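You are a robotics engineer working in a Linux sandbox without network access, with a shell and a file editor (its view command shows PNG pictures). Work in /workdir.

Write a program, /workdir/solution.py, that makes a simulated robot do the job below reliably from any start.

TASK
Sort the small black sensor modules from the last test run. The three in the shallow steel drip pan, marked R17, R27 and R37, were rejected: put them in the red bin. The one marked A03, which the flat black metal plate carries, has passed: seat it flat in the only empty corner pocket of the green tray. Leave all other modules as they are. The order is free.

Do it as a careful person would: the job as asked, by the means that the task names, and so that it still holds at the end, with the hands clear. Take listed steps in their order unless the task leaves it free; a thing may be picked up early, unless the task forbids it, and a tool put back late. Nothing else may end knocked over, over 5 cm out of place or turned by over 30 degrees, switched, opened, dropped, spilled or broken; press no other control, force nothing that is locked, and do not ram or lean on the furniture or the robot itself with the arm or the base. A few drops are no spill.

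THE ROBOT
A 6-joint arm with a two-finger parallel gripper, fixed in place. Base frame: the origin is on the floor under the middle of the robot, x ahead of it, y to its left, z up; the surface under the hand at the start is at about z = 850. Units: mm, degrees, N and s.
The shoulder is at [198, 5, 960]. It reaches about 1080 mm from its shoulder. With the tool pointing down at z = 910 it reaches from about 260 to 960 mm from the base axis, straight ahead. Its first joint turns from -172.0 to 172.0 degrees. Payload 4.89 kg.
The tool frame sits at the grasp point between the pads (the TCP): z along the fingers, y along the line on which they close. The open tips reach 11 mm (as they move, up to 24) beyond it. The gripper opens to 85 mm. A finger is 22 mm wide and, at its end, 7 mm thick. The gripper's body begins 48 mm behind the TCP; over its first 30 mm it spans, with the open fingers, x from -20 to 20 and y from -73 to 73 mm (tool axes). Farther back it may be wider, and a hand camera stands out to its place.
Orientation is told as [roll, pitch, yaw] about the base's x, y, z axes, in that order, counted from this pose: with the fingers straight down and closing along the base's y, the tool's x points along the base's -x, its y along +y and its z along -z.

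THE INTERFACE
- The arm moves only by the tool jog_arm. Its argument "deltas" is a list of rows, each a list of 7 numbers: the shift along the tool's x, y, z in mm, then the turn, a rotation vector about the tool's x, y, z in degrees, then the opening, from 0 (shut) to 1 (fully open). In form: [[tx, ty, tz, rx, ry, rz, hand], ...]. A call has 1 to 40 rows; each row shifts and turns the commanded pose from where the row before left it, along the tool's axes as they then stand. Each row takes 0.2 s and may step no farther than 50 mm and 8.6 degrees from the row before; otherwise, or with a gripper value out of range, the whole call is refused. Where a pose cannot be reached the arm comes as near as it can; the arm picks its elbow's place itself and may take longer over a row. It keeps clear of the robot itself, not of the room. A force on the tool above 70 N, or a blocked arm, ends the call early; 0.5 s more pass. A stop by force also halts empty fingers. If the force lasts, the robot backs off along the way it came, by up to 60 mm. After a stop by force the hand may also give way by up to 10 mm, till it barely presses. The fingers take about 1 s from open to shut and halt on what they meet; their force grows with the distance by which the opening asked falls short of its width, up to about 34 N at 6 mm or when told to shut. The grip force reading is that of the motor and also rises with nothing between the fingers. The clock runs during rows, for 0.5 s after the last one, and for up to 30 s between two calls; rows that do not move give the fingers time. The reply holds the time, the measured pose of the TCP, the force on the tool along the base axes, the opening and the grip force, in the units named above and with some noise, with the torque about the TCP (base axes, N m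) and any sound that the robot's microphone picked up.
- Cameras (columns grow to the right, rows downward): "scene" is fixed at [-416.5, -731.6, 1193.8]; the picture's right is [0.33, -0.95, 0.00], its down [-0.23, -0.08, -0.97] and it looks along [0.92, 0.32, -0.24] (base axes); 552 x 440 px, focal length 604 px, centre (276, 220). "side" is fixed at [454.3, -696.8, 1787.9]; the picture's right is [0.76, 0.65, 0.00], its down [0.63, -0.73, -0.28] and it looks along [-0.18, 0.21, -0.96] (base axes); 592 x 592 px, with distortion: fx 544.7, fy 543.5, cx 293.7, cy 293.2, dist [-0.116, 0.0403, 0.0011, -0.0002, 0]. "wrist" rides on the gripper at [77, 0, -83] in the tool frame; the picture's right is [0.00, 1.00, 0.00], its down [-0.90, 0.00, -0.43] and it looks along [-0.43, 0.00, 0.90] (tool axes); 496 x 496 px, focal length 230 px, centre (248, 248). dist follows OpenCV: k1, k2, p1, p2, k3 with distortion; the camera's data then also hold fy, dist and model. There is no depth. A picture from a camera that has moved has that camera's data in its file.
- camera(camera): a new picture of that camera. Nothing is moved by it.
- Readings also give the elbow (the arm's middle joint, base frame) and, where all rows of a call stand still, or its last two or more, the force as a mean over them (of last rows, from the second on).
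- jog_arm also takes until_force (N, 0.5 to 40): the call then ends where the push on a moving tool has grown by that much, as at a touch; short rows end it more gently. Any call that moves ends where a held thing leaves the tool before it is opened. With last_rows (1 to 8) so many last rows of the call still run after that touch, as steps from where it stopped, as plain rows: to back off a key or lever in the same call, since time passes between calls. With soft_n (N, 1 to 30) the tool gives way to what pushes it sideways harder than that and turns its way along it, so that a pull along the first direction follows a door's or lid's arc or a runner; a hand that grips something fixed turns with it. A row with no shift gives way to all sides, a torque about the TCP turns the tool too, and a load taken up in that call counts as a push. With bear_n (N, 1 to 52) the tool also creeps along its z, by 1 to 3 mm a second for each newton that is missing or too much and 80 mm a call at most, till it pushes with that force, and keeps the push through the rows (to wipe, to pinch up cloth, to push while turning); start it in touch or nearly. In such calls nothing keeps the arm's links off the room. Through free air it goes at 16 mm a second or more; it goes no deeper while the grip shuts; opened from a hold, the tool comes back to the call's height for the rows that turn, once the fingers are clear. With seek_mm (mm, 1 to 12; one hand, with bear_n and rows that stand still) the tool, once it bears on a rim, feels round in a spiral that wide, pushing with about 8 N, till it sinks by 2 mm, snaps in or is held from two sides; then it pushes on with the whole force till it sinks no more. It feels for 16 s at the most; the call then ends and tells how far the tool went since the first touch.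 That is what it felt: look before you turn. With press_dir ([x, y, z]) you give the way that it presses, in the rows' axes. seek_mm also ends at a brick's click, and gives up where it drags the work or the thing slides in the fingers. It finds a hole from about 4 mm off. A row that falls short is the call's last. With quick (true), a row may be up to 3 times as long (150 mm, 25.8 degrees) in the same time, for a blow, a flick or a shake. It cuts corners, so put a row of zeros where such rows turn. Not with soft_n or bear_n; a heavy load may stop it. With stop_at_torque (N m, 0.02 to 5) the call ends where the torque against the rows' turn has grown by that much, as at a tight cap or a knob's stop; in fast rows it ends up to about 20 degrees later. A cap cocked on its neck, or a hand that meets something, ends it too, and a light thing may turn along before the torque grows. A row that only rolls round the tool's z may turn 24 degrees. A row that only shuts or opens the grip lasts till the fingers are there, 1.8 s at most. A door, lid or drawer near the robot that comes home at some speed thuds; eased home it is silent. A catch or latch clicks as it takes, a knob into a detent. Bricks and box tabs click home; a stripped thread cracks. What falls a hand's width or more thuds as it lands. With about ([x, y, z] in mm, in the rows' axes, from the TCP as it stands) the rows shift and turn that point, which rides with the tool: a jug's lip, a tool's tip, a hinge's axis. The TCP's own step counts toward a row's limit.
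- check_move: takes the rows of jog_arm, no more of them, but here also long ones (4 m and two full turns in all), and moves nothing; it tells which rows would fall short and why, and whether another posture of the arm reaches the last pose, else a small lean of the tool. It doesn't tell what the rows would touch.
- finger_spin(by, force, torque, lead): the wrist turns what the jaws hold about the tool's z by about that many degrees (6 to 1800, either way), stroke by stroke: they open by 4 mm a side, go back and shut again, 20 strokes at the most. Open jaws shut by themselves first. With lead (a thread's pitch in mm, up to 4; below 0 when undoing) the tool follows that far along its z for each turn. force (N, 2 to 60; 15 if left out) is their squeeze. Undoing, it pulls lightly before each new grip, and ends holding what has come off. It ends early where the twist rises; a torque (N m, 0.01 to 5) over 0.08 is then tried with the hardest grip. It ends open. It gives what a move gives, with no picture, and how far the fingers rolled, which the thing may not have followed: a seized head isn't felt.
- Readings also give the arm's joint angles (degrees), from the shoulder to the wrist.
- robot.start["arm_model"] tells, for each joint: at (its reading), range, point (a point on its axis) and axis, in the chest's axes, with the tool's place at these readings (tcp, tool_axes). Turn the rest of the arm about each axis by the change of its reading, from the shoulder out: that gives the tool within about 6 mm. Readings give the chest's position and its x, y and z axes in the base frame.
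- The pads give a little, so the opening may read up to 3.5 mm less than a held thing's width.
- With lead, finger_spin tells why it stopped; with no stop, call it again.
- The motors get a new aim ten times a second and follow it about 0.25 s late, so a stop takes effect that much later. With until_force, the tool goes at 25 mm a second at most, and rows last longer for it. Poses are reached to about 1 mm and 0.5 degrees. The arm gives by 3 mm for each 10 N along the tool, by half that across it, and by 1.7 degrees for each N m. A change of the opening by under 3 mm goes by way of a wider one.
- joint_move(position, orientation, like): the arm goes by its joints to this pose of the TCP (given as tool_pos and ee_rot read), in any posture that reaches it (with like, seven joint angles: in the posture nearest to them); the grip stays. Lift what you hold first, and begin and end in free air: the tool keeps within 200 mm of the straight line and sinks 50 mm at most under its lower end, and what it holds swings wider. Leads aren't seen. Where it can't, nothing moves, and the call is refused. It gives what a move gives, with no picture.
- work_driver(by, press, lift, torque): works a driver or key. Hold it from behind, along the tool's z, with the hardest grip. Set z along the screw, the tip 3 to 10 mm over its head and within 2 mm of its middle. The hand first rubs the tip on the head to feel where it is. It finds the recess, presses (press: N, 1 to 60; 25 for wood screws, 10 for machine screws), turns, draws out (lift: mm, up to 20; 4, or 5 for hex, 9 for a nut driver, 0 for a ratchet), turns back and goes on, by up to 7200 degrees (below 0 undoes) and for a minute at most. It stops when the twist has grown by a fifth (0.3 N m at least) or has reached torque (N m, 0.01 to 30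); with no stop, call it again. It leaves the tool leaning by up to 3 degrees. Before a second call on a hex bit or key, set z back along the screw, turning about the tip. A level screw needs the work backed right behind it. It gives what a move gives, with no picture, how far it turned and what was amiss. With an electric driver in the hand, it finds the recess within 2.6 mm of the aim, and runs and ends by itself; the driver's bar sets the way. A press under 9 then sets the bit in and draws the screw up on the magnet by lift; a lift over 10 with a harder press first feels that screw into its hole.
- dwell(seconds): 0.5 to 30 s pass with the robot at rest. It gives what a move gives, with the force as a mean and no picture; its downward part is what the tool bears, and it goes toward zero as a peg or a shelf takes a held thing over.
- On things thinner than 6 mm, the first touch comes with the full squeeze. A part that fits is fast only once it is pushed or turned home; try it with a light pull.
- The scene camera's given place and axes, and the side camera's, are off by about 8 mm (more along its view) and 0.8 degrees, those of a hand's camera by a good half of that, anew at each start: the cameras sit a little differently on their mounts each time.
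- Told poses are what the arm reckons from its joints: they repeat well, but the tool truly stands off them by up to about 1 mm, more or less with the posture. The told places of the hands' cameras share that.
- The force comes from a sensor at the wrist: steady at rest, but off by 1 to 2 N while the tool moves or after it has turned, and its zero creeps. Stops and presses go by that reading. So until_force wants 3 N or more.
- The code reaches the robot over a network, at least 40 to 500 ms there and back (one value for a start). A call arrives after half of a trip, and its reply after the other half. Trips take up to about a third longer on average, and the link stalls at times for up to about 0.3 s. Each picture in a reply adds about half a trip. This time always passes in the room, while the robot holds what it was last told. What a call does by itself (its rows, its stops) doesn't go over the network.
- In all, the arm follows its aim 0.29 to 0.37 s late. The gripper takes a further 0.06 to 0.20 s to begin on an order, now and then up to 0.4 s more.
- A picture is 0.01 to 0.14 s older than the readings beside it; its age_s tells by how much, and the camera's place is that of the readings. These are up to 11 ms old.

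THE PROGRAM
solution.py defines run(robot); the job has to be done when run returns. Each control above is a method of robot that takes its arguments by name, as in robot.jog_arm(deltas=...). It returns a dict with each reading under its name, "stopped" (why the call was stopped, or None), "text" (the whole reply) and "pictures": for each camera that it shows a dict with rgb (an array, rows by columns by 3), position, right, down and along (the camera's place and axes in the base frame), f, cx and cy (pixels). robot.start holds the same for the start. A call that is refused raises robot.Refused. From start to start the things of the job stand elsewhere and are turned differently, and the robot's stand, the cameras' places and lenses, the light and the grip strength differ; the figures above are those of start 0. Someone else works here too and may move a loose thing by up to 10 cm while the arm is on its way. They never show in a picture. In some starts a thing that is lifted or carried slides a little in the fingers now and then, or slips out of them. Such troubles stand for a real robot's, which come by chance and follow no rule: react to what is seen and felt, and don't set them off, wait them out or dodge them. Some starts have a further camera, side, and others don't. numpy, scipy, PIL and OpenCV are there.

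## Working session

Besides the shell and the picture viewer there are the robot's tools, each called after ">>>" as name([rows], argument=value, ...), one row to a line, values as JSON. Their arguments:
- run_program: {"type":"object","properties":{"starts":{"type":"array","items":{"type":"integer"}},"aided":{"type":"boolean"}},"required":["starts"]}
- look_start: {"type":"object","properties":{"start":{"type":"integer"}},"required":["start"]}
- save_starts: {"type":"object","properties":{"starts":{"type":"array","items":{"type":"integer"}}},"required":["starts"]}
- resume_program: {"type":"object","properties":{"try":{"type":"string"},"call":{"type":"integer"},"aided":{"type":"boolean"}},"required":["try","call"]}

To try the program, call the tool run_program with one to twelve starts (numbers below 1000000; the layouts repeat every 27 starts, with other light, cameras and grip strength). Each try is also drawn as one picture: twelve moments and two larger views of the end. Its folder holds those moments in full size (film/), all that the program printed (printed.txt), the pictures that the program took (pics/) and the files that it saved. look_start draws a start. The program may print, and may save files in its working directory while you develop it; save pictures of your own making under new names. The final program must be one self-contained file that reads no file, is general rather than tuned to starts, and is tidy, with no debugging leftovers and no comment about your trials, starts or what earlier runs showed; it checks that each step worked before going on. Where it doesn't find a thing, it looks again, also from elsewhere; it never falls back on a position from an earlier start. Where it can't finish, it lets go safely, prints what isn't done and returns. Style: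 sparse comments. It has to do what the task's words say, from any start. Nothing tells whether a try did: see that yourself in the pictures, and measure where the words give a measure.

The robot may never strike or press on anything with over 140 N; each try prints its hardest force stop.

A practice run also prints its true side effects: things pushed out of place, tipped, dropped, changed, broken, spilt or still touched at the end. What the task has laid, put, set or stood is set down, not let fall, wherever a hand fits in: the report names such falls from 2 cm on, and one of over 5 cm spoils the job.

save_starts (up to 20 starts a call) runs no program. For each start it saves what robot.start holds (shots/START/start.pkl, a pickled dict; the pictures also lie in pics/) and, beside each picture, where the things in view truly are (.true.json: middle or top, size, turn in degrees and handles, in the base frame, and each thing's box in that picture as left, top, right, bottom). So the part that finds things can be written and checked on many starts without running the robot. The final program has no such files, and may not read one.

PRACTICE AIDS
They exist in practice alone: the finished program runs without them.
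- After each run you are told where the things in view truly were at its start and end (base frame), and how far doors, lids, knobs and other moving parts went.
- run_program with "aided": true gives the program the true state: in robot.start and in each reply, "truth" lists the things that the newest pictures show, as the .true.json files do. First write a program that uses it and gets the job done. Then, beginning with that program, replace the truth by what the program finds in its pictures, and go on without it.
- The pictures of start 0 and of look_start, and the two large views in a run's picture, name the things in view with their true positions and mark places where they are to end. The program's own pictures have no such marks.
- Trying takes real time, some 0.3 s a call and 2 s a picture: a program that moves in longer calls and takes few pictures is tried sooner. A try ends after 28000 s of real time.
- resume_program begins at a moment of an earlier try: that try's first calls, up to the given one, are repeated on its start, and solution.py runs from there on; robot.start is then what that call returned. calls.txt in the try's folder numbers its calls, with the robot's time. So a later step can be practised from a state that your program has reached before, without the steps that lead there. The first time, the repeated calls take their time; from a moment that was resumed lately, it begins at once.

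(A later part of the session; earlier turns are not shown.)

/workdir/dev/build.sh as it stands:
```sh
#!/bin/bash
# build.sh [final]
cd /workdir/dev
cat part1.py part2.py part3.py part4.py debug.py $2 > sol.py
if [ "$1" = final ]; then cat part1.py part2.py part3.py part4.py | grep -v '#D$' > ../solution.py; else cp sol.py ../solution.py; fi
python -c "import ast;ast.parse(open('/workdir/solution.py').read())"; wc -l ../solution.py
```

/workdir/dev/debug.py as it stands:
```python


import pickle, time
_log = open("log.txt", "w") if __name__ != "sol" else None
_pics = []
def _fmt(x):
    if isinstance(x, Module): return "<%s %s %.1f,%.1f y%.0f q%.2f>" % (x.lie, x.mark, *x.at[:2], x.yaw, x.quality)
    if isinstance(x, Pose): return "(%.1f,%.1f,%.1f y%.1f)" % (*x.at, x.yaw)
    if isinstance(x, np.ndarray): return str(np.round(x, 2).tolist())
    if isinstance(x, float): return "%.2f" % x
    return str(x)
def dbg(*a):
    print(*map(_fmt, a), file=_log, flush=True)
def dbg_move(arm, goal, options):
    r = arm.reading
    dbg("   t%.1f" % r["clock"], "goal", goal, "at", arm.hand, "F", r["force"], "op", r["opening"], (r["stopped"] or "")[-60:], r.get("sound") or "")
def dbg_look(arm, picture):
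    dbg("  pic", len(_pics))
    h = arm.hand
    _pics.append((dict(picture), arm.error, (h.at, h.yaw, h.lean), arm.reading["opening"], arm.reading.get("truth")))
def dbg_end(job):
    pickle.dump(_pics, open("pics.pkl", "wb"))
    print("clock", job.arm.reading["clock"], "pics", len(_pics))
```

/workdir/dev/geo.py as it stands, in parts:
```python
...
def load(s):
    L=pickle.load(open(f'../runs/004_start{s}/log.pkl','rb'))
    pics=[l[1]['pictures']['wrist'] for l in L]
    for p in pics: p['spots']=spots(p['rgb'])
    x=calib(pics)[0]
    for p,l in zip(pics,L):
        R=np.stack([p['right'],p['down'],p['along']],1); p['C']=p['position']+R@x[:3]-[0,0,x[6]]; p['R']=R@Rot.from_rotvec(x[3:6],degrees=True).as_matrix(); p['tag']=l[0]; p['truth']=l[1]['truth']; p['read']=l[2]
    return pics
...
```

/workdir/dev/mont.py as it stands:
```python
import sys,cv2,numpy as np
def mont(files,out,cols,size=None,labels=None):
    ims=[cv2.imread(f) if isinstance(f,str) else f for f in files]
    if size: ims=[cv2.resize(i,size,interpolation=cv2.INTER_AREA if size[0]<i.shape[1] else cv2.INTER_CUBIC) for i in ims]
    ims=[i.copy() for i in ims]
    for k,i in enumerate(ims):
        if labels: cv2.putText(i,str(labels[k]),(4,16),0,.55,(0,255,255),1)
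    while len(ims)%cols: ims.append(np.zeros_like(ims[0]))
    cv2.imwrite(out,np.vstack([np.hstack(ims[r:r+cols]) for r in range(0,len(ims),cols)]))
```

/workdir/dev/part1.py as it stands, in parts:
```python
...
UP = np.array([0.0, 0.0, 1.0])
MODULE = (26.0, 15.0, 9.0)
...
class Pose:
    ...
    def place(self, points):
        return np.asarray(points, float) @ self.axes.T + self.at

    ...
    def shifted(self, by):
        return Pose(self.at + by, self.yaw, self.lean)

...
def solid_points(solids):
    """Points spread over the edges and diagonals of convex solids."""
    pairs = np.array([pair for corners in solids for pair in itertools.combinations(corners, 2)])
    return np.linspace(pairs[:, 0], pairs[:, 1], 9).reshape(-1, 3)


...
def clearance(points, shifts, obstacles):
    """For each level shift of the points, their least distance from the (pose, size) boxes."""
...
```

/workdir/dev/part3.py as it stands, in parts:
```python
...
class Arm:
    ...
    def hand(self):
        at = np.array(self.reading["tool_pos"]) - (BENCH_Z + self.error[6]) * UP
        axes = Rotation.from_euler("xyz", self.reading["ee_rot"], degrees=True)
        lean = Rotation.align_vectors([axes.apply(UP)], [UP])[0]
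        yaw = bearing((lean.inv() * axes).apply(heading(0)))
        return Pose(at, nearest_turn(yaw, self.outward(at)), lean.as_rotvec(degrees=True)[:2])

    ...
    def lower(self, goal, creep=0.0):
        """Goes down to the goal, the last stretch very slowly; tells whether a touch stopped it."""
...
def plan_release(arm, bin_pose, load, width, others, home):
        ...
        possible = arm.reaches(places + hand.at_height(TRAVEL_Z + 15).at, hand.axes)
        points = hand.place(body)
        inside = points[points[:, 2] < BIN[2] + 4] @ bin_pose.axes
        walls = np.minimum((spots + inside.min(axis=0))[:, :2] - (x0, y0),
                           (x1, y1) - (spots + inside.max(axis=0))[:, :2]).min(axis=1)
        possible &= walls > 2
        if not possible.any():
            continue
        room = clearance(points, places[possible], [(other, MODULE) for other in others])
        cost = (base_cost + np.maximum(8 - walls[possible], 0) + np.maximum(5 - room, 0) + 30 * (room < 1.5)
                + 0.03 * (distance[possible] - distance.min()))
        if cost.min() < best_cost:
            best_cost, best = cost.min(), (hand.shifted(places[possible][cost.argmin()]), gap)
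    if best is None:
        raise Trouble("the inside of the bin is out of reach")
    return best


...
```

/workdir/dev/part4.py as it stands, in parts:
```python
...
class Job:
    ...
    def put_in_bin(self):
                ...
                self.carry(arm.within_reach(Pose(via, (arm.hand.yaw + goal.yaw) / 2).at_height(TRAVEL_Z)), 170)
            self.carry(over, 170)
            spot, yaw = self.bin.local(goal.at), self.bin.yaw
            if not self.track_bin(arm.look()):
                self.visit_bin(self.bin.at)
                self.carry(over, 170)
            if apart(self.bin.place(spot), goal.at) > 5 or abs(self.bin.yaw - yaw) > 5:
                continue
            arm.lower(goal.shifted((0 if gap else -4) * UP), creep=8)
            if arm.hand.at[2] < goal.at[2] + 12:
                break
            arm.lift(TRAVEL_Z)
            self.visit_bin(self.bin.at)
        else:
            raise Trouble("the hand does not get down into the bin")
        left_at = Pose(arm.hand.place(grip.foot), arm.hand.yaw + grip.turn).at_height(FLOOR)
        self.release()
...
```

```bash
cd /workdir/runs; grep -v '^   t' 011_start2/log.txt | cut -c1-260; sed -n '/^close/,/^release/p' 011_start2/log.txt | head -12 | cut -c1-200; tail -32 011_start2/log.txt | grep '^   t' | cut -c1-200
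```

```text
  pic 0
  pic 1
  pic 2
  pic 3
survey True [2.64, 0.75, -5.84, 0.19, -0.05, 0.35, -1.1] pan (340.0,-439.4,0.0 y45.0) plate (183.5,-564.9,0.0 y48.0) tray (262.0,-768.4,0.0 y136.0) [568.59, -605.69, 15.0]
  pic 4
tray (260.0,-769.3,0.0 y134.7)
pockets [(39.6, -54.0)] 5
  pic 5
bin (524.2,-597.0,0.0 y127.7)
  pic 6
search <upright R27 346.3,-445.2 y315 q2.66> <upright R37 303.9,-459.2 y316 q2.65> <upright R17 367.6,-410.2 y314 q2.62>
binned 0
  pic 7
close <upright None 338.0,-447.9 y257 q1.07> 0 1
TROUBLE a module is not where it was seen
  pic 8
search <upright R37 304.0,-459.5 y316 q2.67> <upright R17 367.7,-410.2 y314 q2.65> <upright R27 331.6,-418.9 y314 q2.48>
binned 0
  pic 9
close <upright R37 303.8,-459.8 y315 q2.50> 1 1
grip (303.8,-459.8,27.5 y-44.7) ground 4.97 tips 5.52 opening 15.30
release (509.7,-583.5,28.2 y19.5) [-0.0, -0.0] 0
  pic 10
bin (526.7,-599.4,0.0 y127.8)
  pic 11
bin (526.5,-599.3,0.0 y127.8)
binned 1 (22.5,3.2,3.0 y-108.3)
  pic 12
search <upright R17 367.5,-410.2 y314 q2.63> <upright R27 331.5,-418.8 y314 q2.48>
binned 0 (22.5,3.2,3.0 y-108.3)
  pic 13
close <upright R17 367.5,-410.2 y316 q2.60> 1 2
grip (367.5,-410.2,27.5 y-44.4) ground 5.04 tips 5.19 opening 14.70
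release (532.4,-610.3,27.7 y19.4) [-0.0, -0.0] 0
  pic 14
bin (527.0,-599.1,0.0 y128.1)
  pic 15
bin (526.9,-599.1,0.0 y127.8)
binned 2 (23.4,3.1,3.0 y-107.2) (-11.5,3.8,3.0 y-108.0)
  pic 16
search <upright R27 331.1,-419.1 y313 q2.46>
binned 0 (23.4,3.1,3.0 y-107.2) (-11.5,3.8,3.0 y-108.0)
  pic 17
close <upright R27 330.9,-419.1 y313 q2.56> 1 1
grip (330.9,-419.1,27.5 y-47.2) ground 4.96 tips 5.55 opening 14.70
release (551.5,-636.1,30.4 y19.5) [-7.89, -6.15] 0
  pic 18
bin (526.9,-599.4,0.0 y127.9)
  pic 19
bin (526.5,-599.2,0.0 y128.1)
binned 3 (-12.2,3.5,3.0 y-108.5) (-49.2,2.9,3.0 y-107.9) (22.8,2.7,3.0 y-108.0)
  pic 20
search
binned 0 (-12.2,3.5,3.0 y-108.5) (-49.2,2.9,3.0 y-107.9) (22.8,2.7,3.0 y-108.0)
error [2.6, 1.87, -7.38, 0.29, -0.02, 0.25, -0.22]
  pic 21
search <upright A03 183.5,-566.1 y314 q2.08>
binned 0 (-12.2,3.5,3.0 y-108.5) (-49.2,2.9,3.0 y-107.9) (22.8,2.7,3.0 y-108.0)
  pic 22
close <upright A03 183.7,-565.7 y315 q2.22> 1 1
grip (183.7,-565.7,27.5 y-44.8) ground 3.31 tips 5.68 opening 14.70
  pic 23
held <upright A03 270.6,-703.5 y314 q1.91> True [-0.55, 0.14, -26.9] [-0.49, -0.14, -26.9] 360.30 359.31
tray (260.4,-769.5,0.0 y135.1)
seat tips 7.30
  pic 24
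tray (260.1,-769.5,0.0 y135.1)
seated? <upright A03 270.0,-702.8 y315 q2.39> [0.48, -0.19, 0.0] -1.76
  pic 25
tray (260.1,-769.5,0.0 y135.0)
seated? <upright A03 270.4,-703.1 y315 q2.34> [0.11, -0.28, 0.0] -2.17
close <upright None 338.0,-447.9 y257 q1.07> 0 1
TROUBLE a module is not where it was seen
   t35.8 goal (346.4,-445.1,96.0 y-44.8) at (346.0,-445.0,96.5 y-44.8) F [0.1, 0.5, -0.2] op 45.30  
   t37.3 goal (356.1,-464.7,110.0 y-57.5) at (356.3,-464.9,109.8 y-57.6) F [-0.1, 0.5, -0.7] op 60.30  
  pic 8
search <upright R37 304.0,-459.5 y316 q2.67> <upright R17 367.7,-410.2 y314 q2.65> <upright R27 331.6,-418.9 y314 q2.48>
binned 0
   t39.7 goal (304.0,-459.5,96.0 y-43.9) at (303.8,-459.5,96.5 y-43.9) F [0.1, 0.2, -0.2] op 45.30  
   t42.2 goal (304.0,-459.5,60.0 y-43.9) at (303.9,-459.9,59.5 y-43.9) F [-0.4, 0.3, 0.2] op 45.30  
  pic 9
close <upright R37 303.8,-459.8 y315 q2.50> 1 1
   t43.9 goal (303.8,-459.8,60.0 y-44.7) at (304.0,-460.1,59.7 y-44.4) F [-0.3, 0.3, 0.2] op 26.40  
   t151.0 goal (183.5,-566.1,96.0 y-46.1) at (183.7,-566.4,95.7 y-46.2) F [1.4, -1.2, -0.4] op 44.70  
   t153.5 goal (183.5,-566.1,60.0 y-46.1) at (183.2,-566.0,59.8 y-46.2) F [-0.4, 0.2, 0.3] op 44.70  
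   t156.6 goal (183.7,-565.7,60.0 y-44.8) at (184.0,-565.5,59.7 y-44.6) F [0.0, 0.3, 0.4] op 25.50  
   t159.9 goal (183.7,-565.7,19.5 y-44.8) at (183.6,-566.1,27.3 y-45.1) F [-0.2, -0.1, 0.7] op 26.10 ose now lies on the row's line, as far along as the tool got 
   t161.0 goal (183.6,-566.1,30.3 y-45.1) at (183.7,-566.1,30.2 y-45.1) F [0.3, 0.2, -0.6] op 26.10  
   t162.3 goal (183.7,-566.1,30.2 y-45.1) at (183.8,-566.0,30.2 y-45.1) F [0.2, 0.5, -1.0] op 14.70  
   t163.8 goal (183.8,-566.0,46.0 y-45.1) at (183.7,-565.6,45.3 y-45.1) F [-0.1, 0.2, -0.4] op 14.70  
   t166.8 goal (270.8,-703.6,46.0 y-45.6) at (271.0,-703.8,45.6 y-45.6) F [0.3, 0.6, 0.0] op 14.70  
   t169.6 goal (270.9,-703.6,24.9 y-45.2) at (270.7,-702.7,31.9 y-45.1) F [0.3, -0.5, 0.4] op 14.70 ose now lies on the row's line, as far along as the tool got 
   t170.7 goal (270.7,-702.7,31.9 y-45.1) at (270.7,-702.7,31.9 y-45.1) F [0.2, -0.4, 0.5] op 21.90  
   t172.8 goal (270.7,-702.7,96.0 y-45.1) at (270.7,-703.4,96.1 y-45.1) F [-0.1, -0.5, -0.4] op 21.90  
   t174.9 goal (270.5,-703.3,96.0 y-73.3) at (270.8,-703.5,95.9 y-73.2) F [0.4, -0.9, -0.7] op 60.00  
   t177.4 goal (270.5,-703.3,60.0 y-73.3) at (270.9,-703.6,60.0 y-73.2) F [-0.2, 0.1, 0.2] op 60.00  
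   t179.1 goal (270.9,-703.6,96.0 y-73.2) at (270.7,-703.3,95.4 y-73.2) F [0.0, 0.0, -0.2] op 60.00  
   t180.6 goal (287.4,-760.7,95.4 y-73.3) at (287.0,-760.7,95.6 y-73.2) F [0.2, -0.2, 0.0] op 60.00  
   t183.1 goal (287.4,-760.7,60.0 y-73.3) at (287.9,-761.0,60.4 y-73.7) F [0.1, 0.2, 0.3] op 60.00  
   t185.0 goal (287.9,-761.0,96.0 y-73.7) at (287.8,-760.9,96.0 y-73.7) F [0.1, -0.1, -0.1] op 60.00  
   t186.7 goal (287.8,-760.9,200.0 y-73.7) at (287.8,-760.8,199.9 y-73.7) F [0.2, 0.1, -0.3] op 60.00  
```

```bash
cd /workdir/runs; sed -n '/^release/,/^binned/p' 011_start3/log.txt | cut -c1-200
```

```text
release (901.7,-477.1,32.2 y55.6) [-9.8, -17.43] 0
   t61.2 goal (584.8,-555.3,96.0 y5.8) at (585.2,-554.9,95.9 y5.7) F [-0.6, 0.8, -0.1] op 14.80  
   t65.7 goal (901.7,-477.1,96.0 y55.6) at (901.6,-475.9,95.5 y55.7) F [-2.1, 1.4, -0.4] op 14.80  
  pic 8
bin (911.5,-475.3,0.0 y164.2)
release (906.1,-472.4,32.5 y70.7) [-9.75, -17.46] 0
   t68.4 goal (906.1,-472.4,96.0 y70.7) at (905.7,-472.6,96.0 y70.6) F [-1.3, 2.0, -1.1] op 14.80  
  pic 9
bin (911.7,-475.1,0.0 y164.3)
   t74.2 goal (906.1,-472.4,28.5 y70.7) at (906.5,-472.6,29.7 y70.6) F [-0.5, 0.4, 1.9] op 14.80  
   t75.6 goal (906.5,-472.6,29.7 y70.6) at (906.6,-472.4,30.2 y70.6) F [0.3, 0.5, 3.0] op 21.60  
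   t78.1 goal (906.6,-472.4,96.0 y70.6) at (906.5,-473.0,94.5 y70.6) F [0.3, 1.0, -0.2] op 21.60  
   t79.7 goal (906.5,-473.0,94.5 y70.6) at (906.5,-473.0,94.4 y70.6) F [0.5, 0.9, 0.1] op 44.80  
  pic 10
bin (908.9,-474.3,0.0 y164.2)
binned 1 (-2.0,0.3,3.0 y-90.7)
release (931.2,-490.5,33.4 y55.7) [-14.63, -26.19] 0
   t111.2 goal (603.0,-549.8,96.0 y5.3) at (603.1,-549.0,97.3 y5.3) F [0.3, 0.8, 1.1] op 14.80  
   t115.6 goal (931.2,-490.5,96.0 y55.7) at (930.7,-490.3,95.4 y55.7) F [-1.5, 1.3, 0.0] op 14.80  
  pic 13
bin (910.5,-475.0,0.0 y164.1)
   t121.2 goal (931.2,-490.5,29.4 y55.7) at (931.6,-490.9,30.1 y55.7) F [1.0, 0.0, 0.1] op 14.80  
   t123.3 goal (931.6,-490.9,30.1 y55.7) at (931.6,-490.9,30.8 y56.2) F [0.5, -0.6, 2.2] op 21.60  
   t125.7 goal (931.6,-490.9,96.0 y56.2) at (931.4,-491.1,94.7 y56.2) F [0.7, -0.4, -0.4] op 21.60  
   t127.4 goal (931.4,-491.1,94.7 y56.2) at (931.4,-491.2,94.7 y56.2) F [0.9, -0.2, -0.3] op 44.80  
  pic 14
bin (908.0,-473.5,0.0 y164.4)
binned 2 (-37.9,11.8,3.0 y-105.3) (-0.7,0.2,3.0 y-91.4)
release (883.6,-465.9,35.4 y-64.2) [-7.31, -13.1] 4
   t159.6 goal (615.8,-555.7,96.0 y-54.1) at (615.5,-556.4,95.3 y-54.4) F [0.4, -0.2, -0.7] op 14.80  
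   t163.7 goal (883.6,-465.9,96.0 y-64.2) at (883.4,-465.3,96.2 y-64.2) F [-0.9, -1.0, -0.5] op 14.80  
  pic 17
bin (906.3,-475.3,0.0 y164.6)
   t169.0 goal (883.6,-465.9,35.4 y-64.2) at (884.0,-465.2,35.4 y-64.2) F [0.1, 0.3, 0.0] op 14.80  
   t170.7 goal (884.0,-465.2,35.4 y-64.2) at (884.0,-465.3,35.5 y-64.2) F [0.4, 1.2, 0.4] op 21.60  
   t172.9 goal (884.0,-465.3,96.0 y-64.2) at (883.3,-465.7,96.1 y-64.2) F [0.3, 1.4, 0.3] op 21.60  
   t174.6 goal (883.3,-465.7,96.1 y-64.2) at (883.3,-465.6,96.0 y-64.2) F [0.2, 1.0, -0.4] op 44.80  
  pic 18
bin (906.3,-474.8,0.0 y164.6)
binned 2 (-39.4,10.4,3.0 y-105.9) (-2.1,-1.3,3.0 y-90.9) (17.4,-2.3,3.0 y131.0)
```

```bash
cd /workdir/dev; cat > show.py <<'E'
import sys,pickle,cv2,numpy as np
from mont import mont
P=pickle.load(open(f'../runs/{sys.argv[1]}/pics.pkl','rb'))
idx=[int(x) for x in sys.argv[2].split(',')]
size=int(sys.argv[3]) if len(sys.argv)>3 else 496
mont([np.ascontiguousarray(np.asarray(P[i][0]['rgb'],np.uint8)[...,::-1]) for i in idx],'/tmp/m.png',min(len(idx),1500//size),(size,size),idx)
E
python show.py 011_start3 9,14,18
```

```text
(no output)
```

View /tmp/m.png

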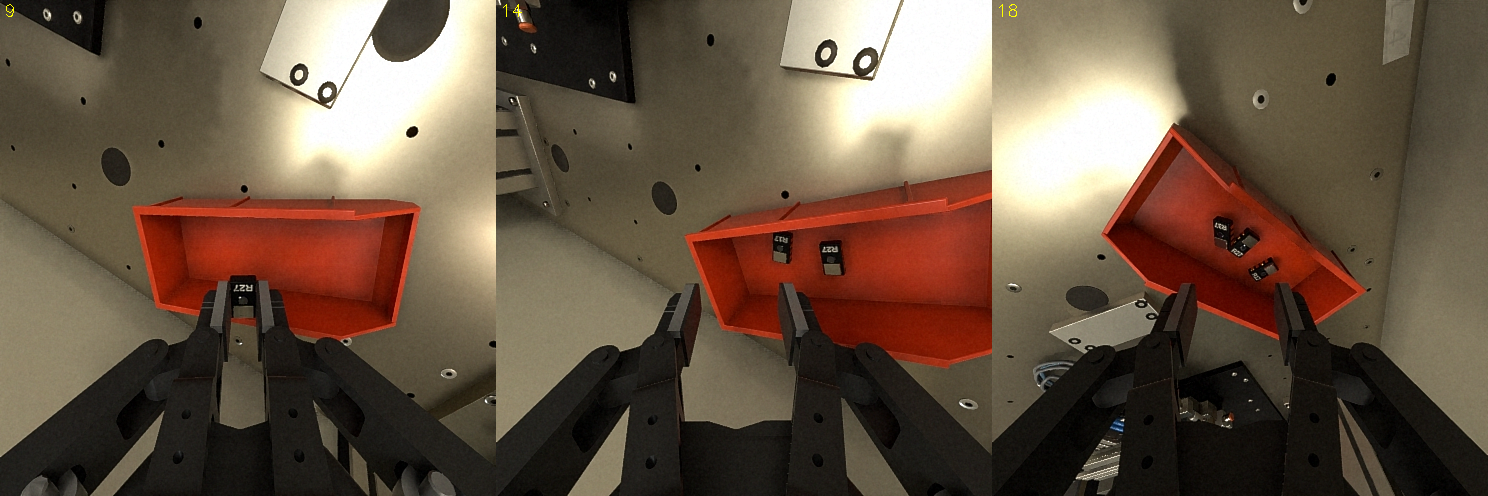

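```bash
cd /workdir/dev; python - <<'E'
s=open('part3.py').read()
s=s.replace('''        room = clearance(points, places[possible], [(other, MODULE) for other in others])
        cost = (base_cost + np.maximum(8 - walls[possible], 0) + np.maximum(5 - room, 0) + 30 * (room < 1.5)
                + 0.03 * (distance[possible] - distance.min()))''','''        footprint = hand.place(solid_points([load])) * (1, 1, 0)
        room = clearance(np.vstack([points, footprint]), places[possible], [(other, MODULE) for other in others])
        cost = (base_cost + np.maximum(8 - walls[possible], 0) + 5 * np.maximum(5 - room, 0)
                + 0.03 * (distance[possible] - distance.min()))''')
open('part3.py','w').write(s)
s=open('part4.py').read()
s=s.replace("arm.lower(goal.shifted((0 if gap else -4) * UP), creep=8)","arm.lower(goal, creep=4)")
open('part4.py','w').write(s)
E
./build.sh
```

```text
1210 ../solution.py
```

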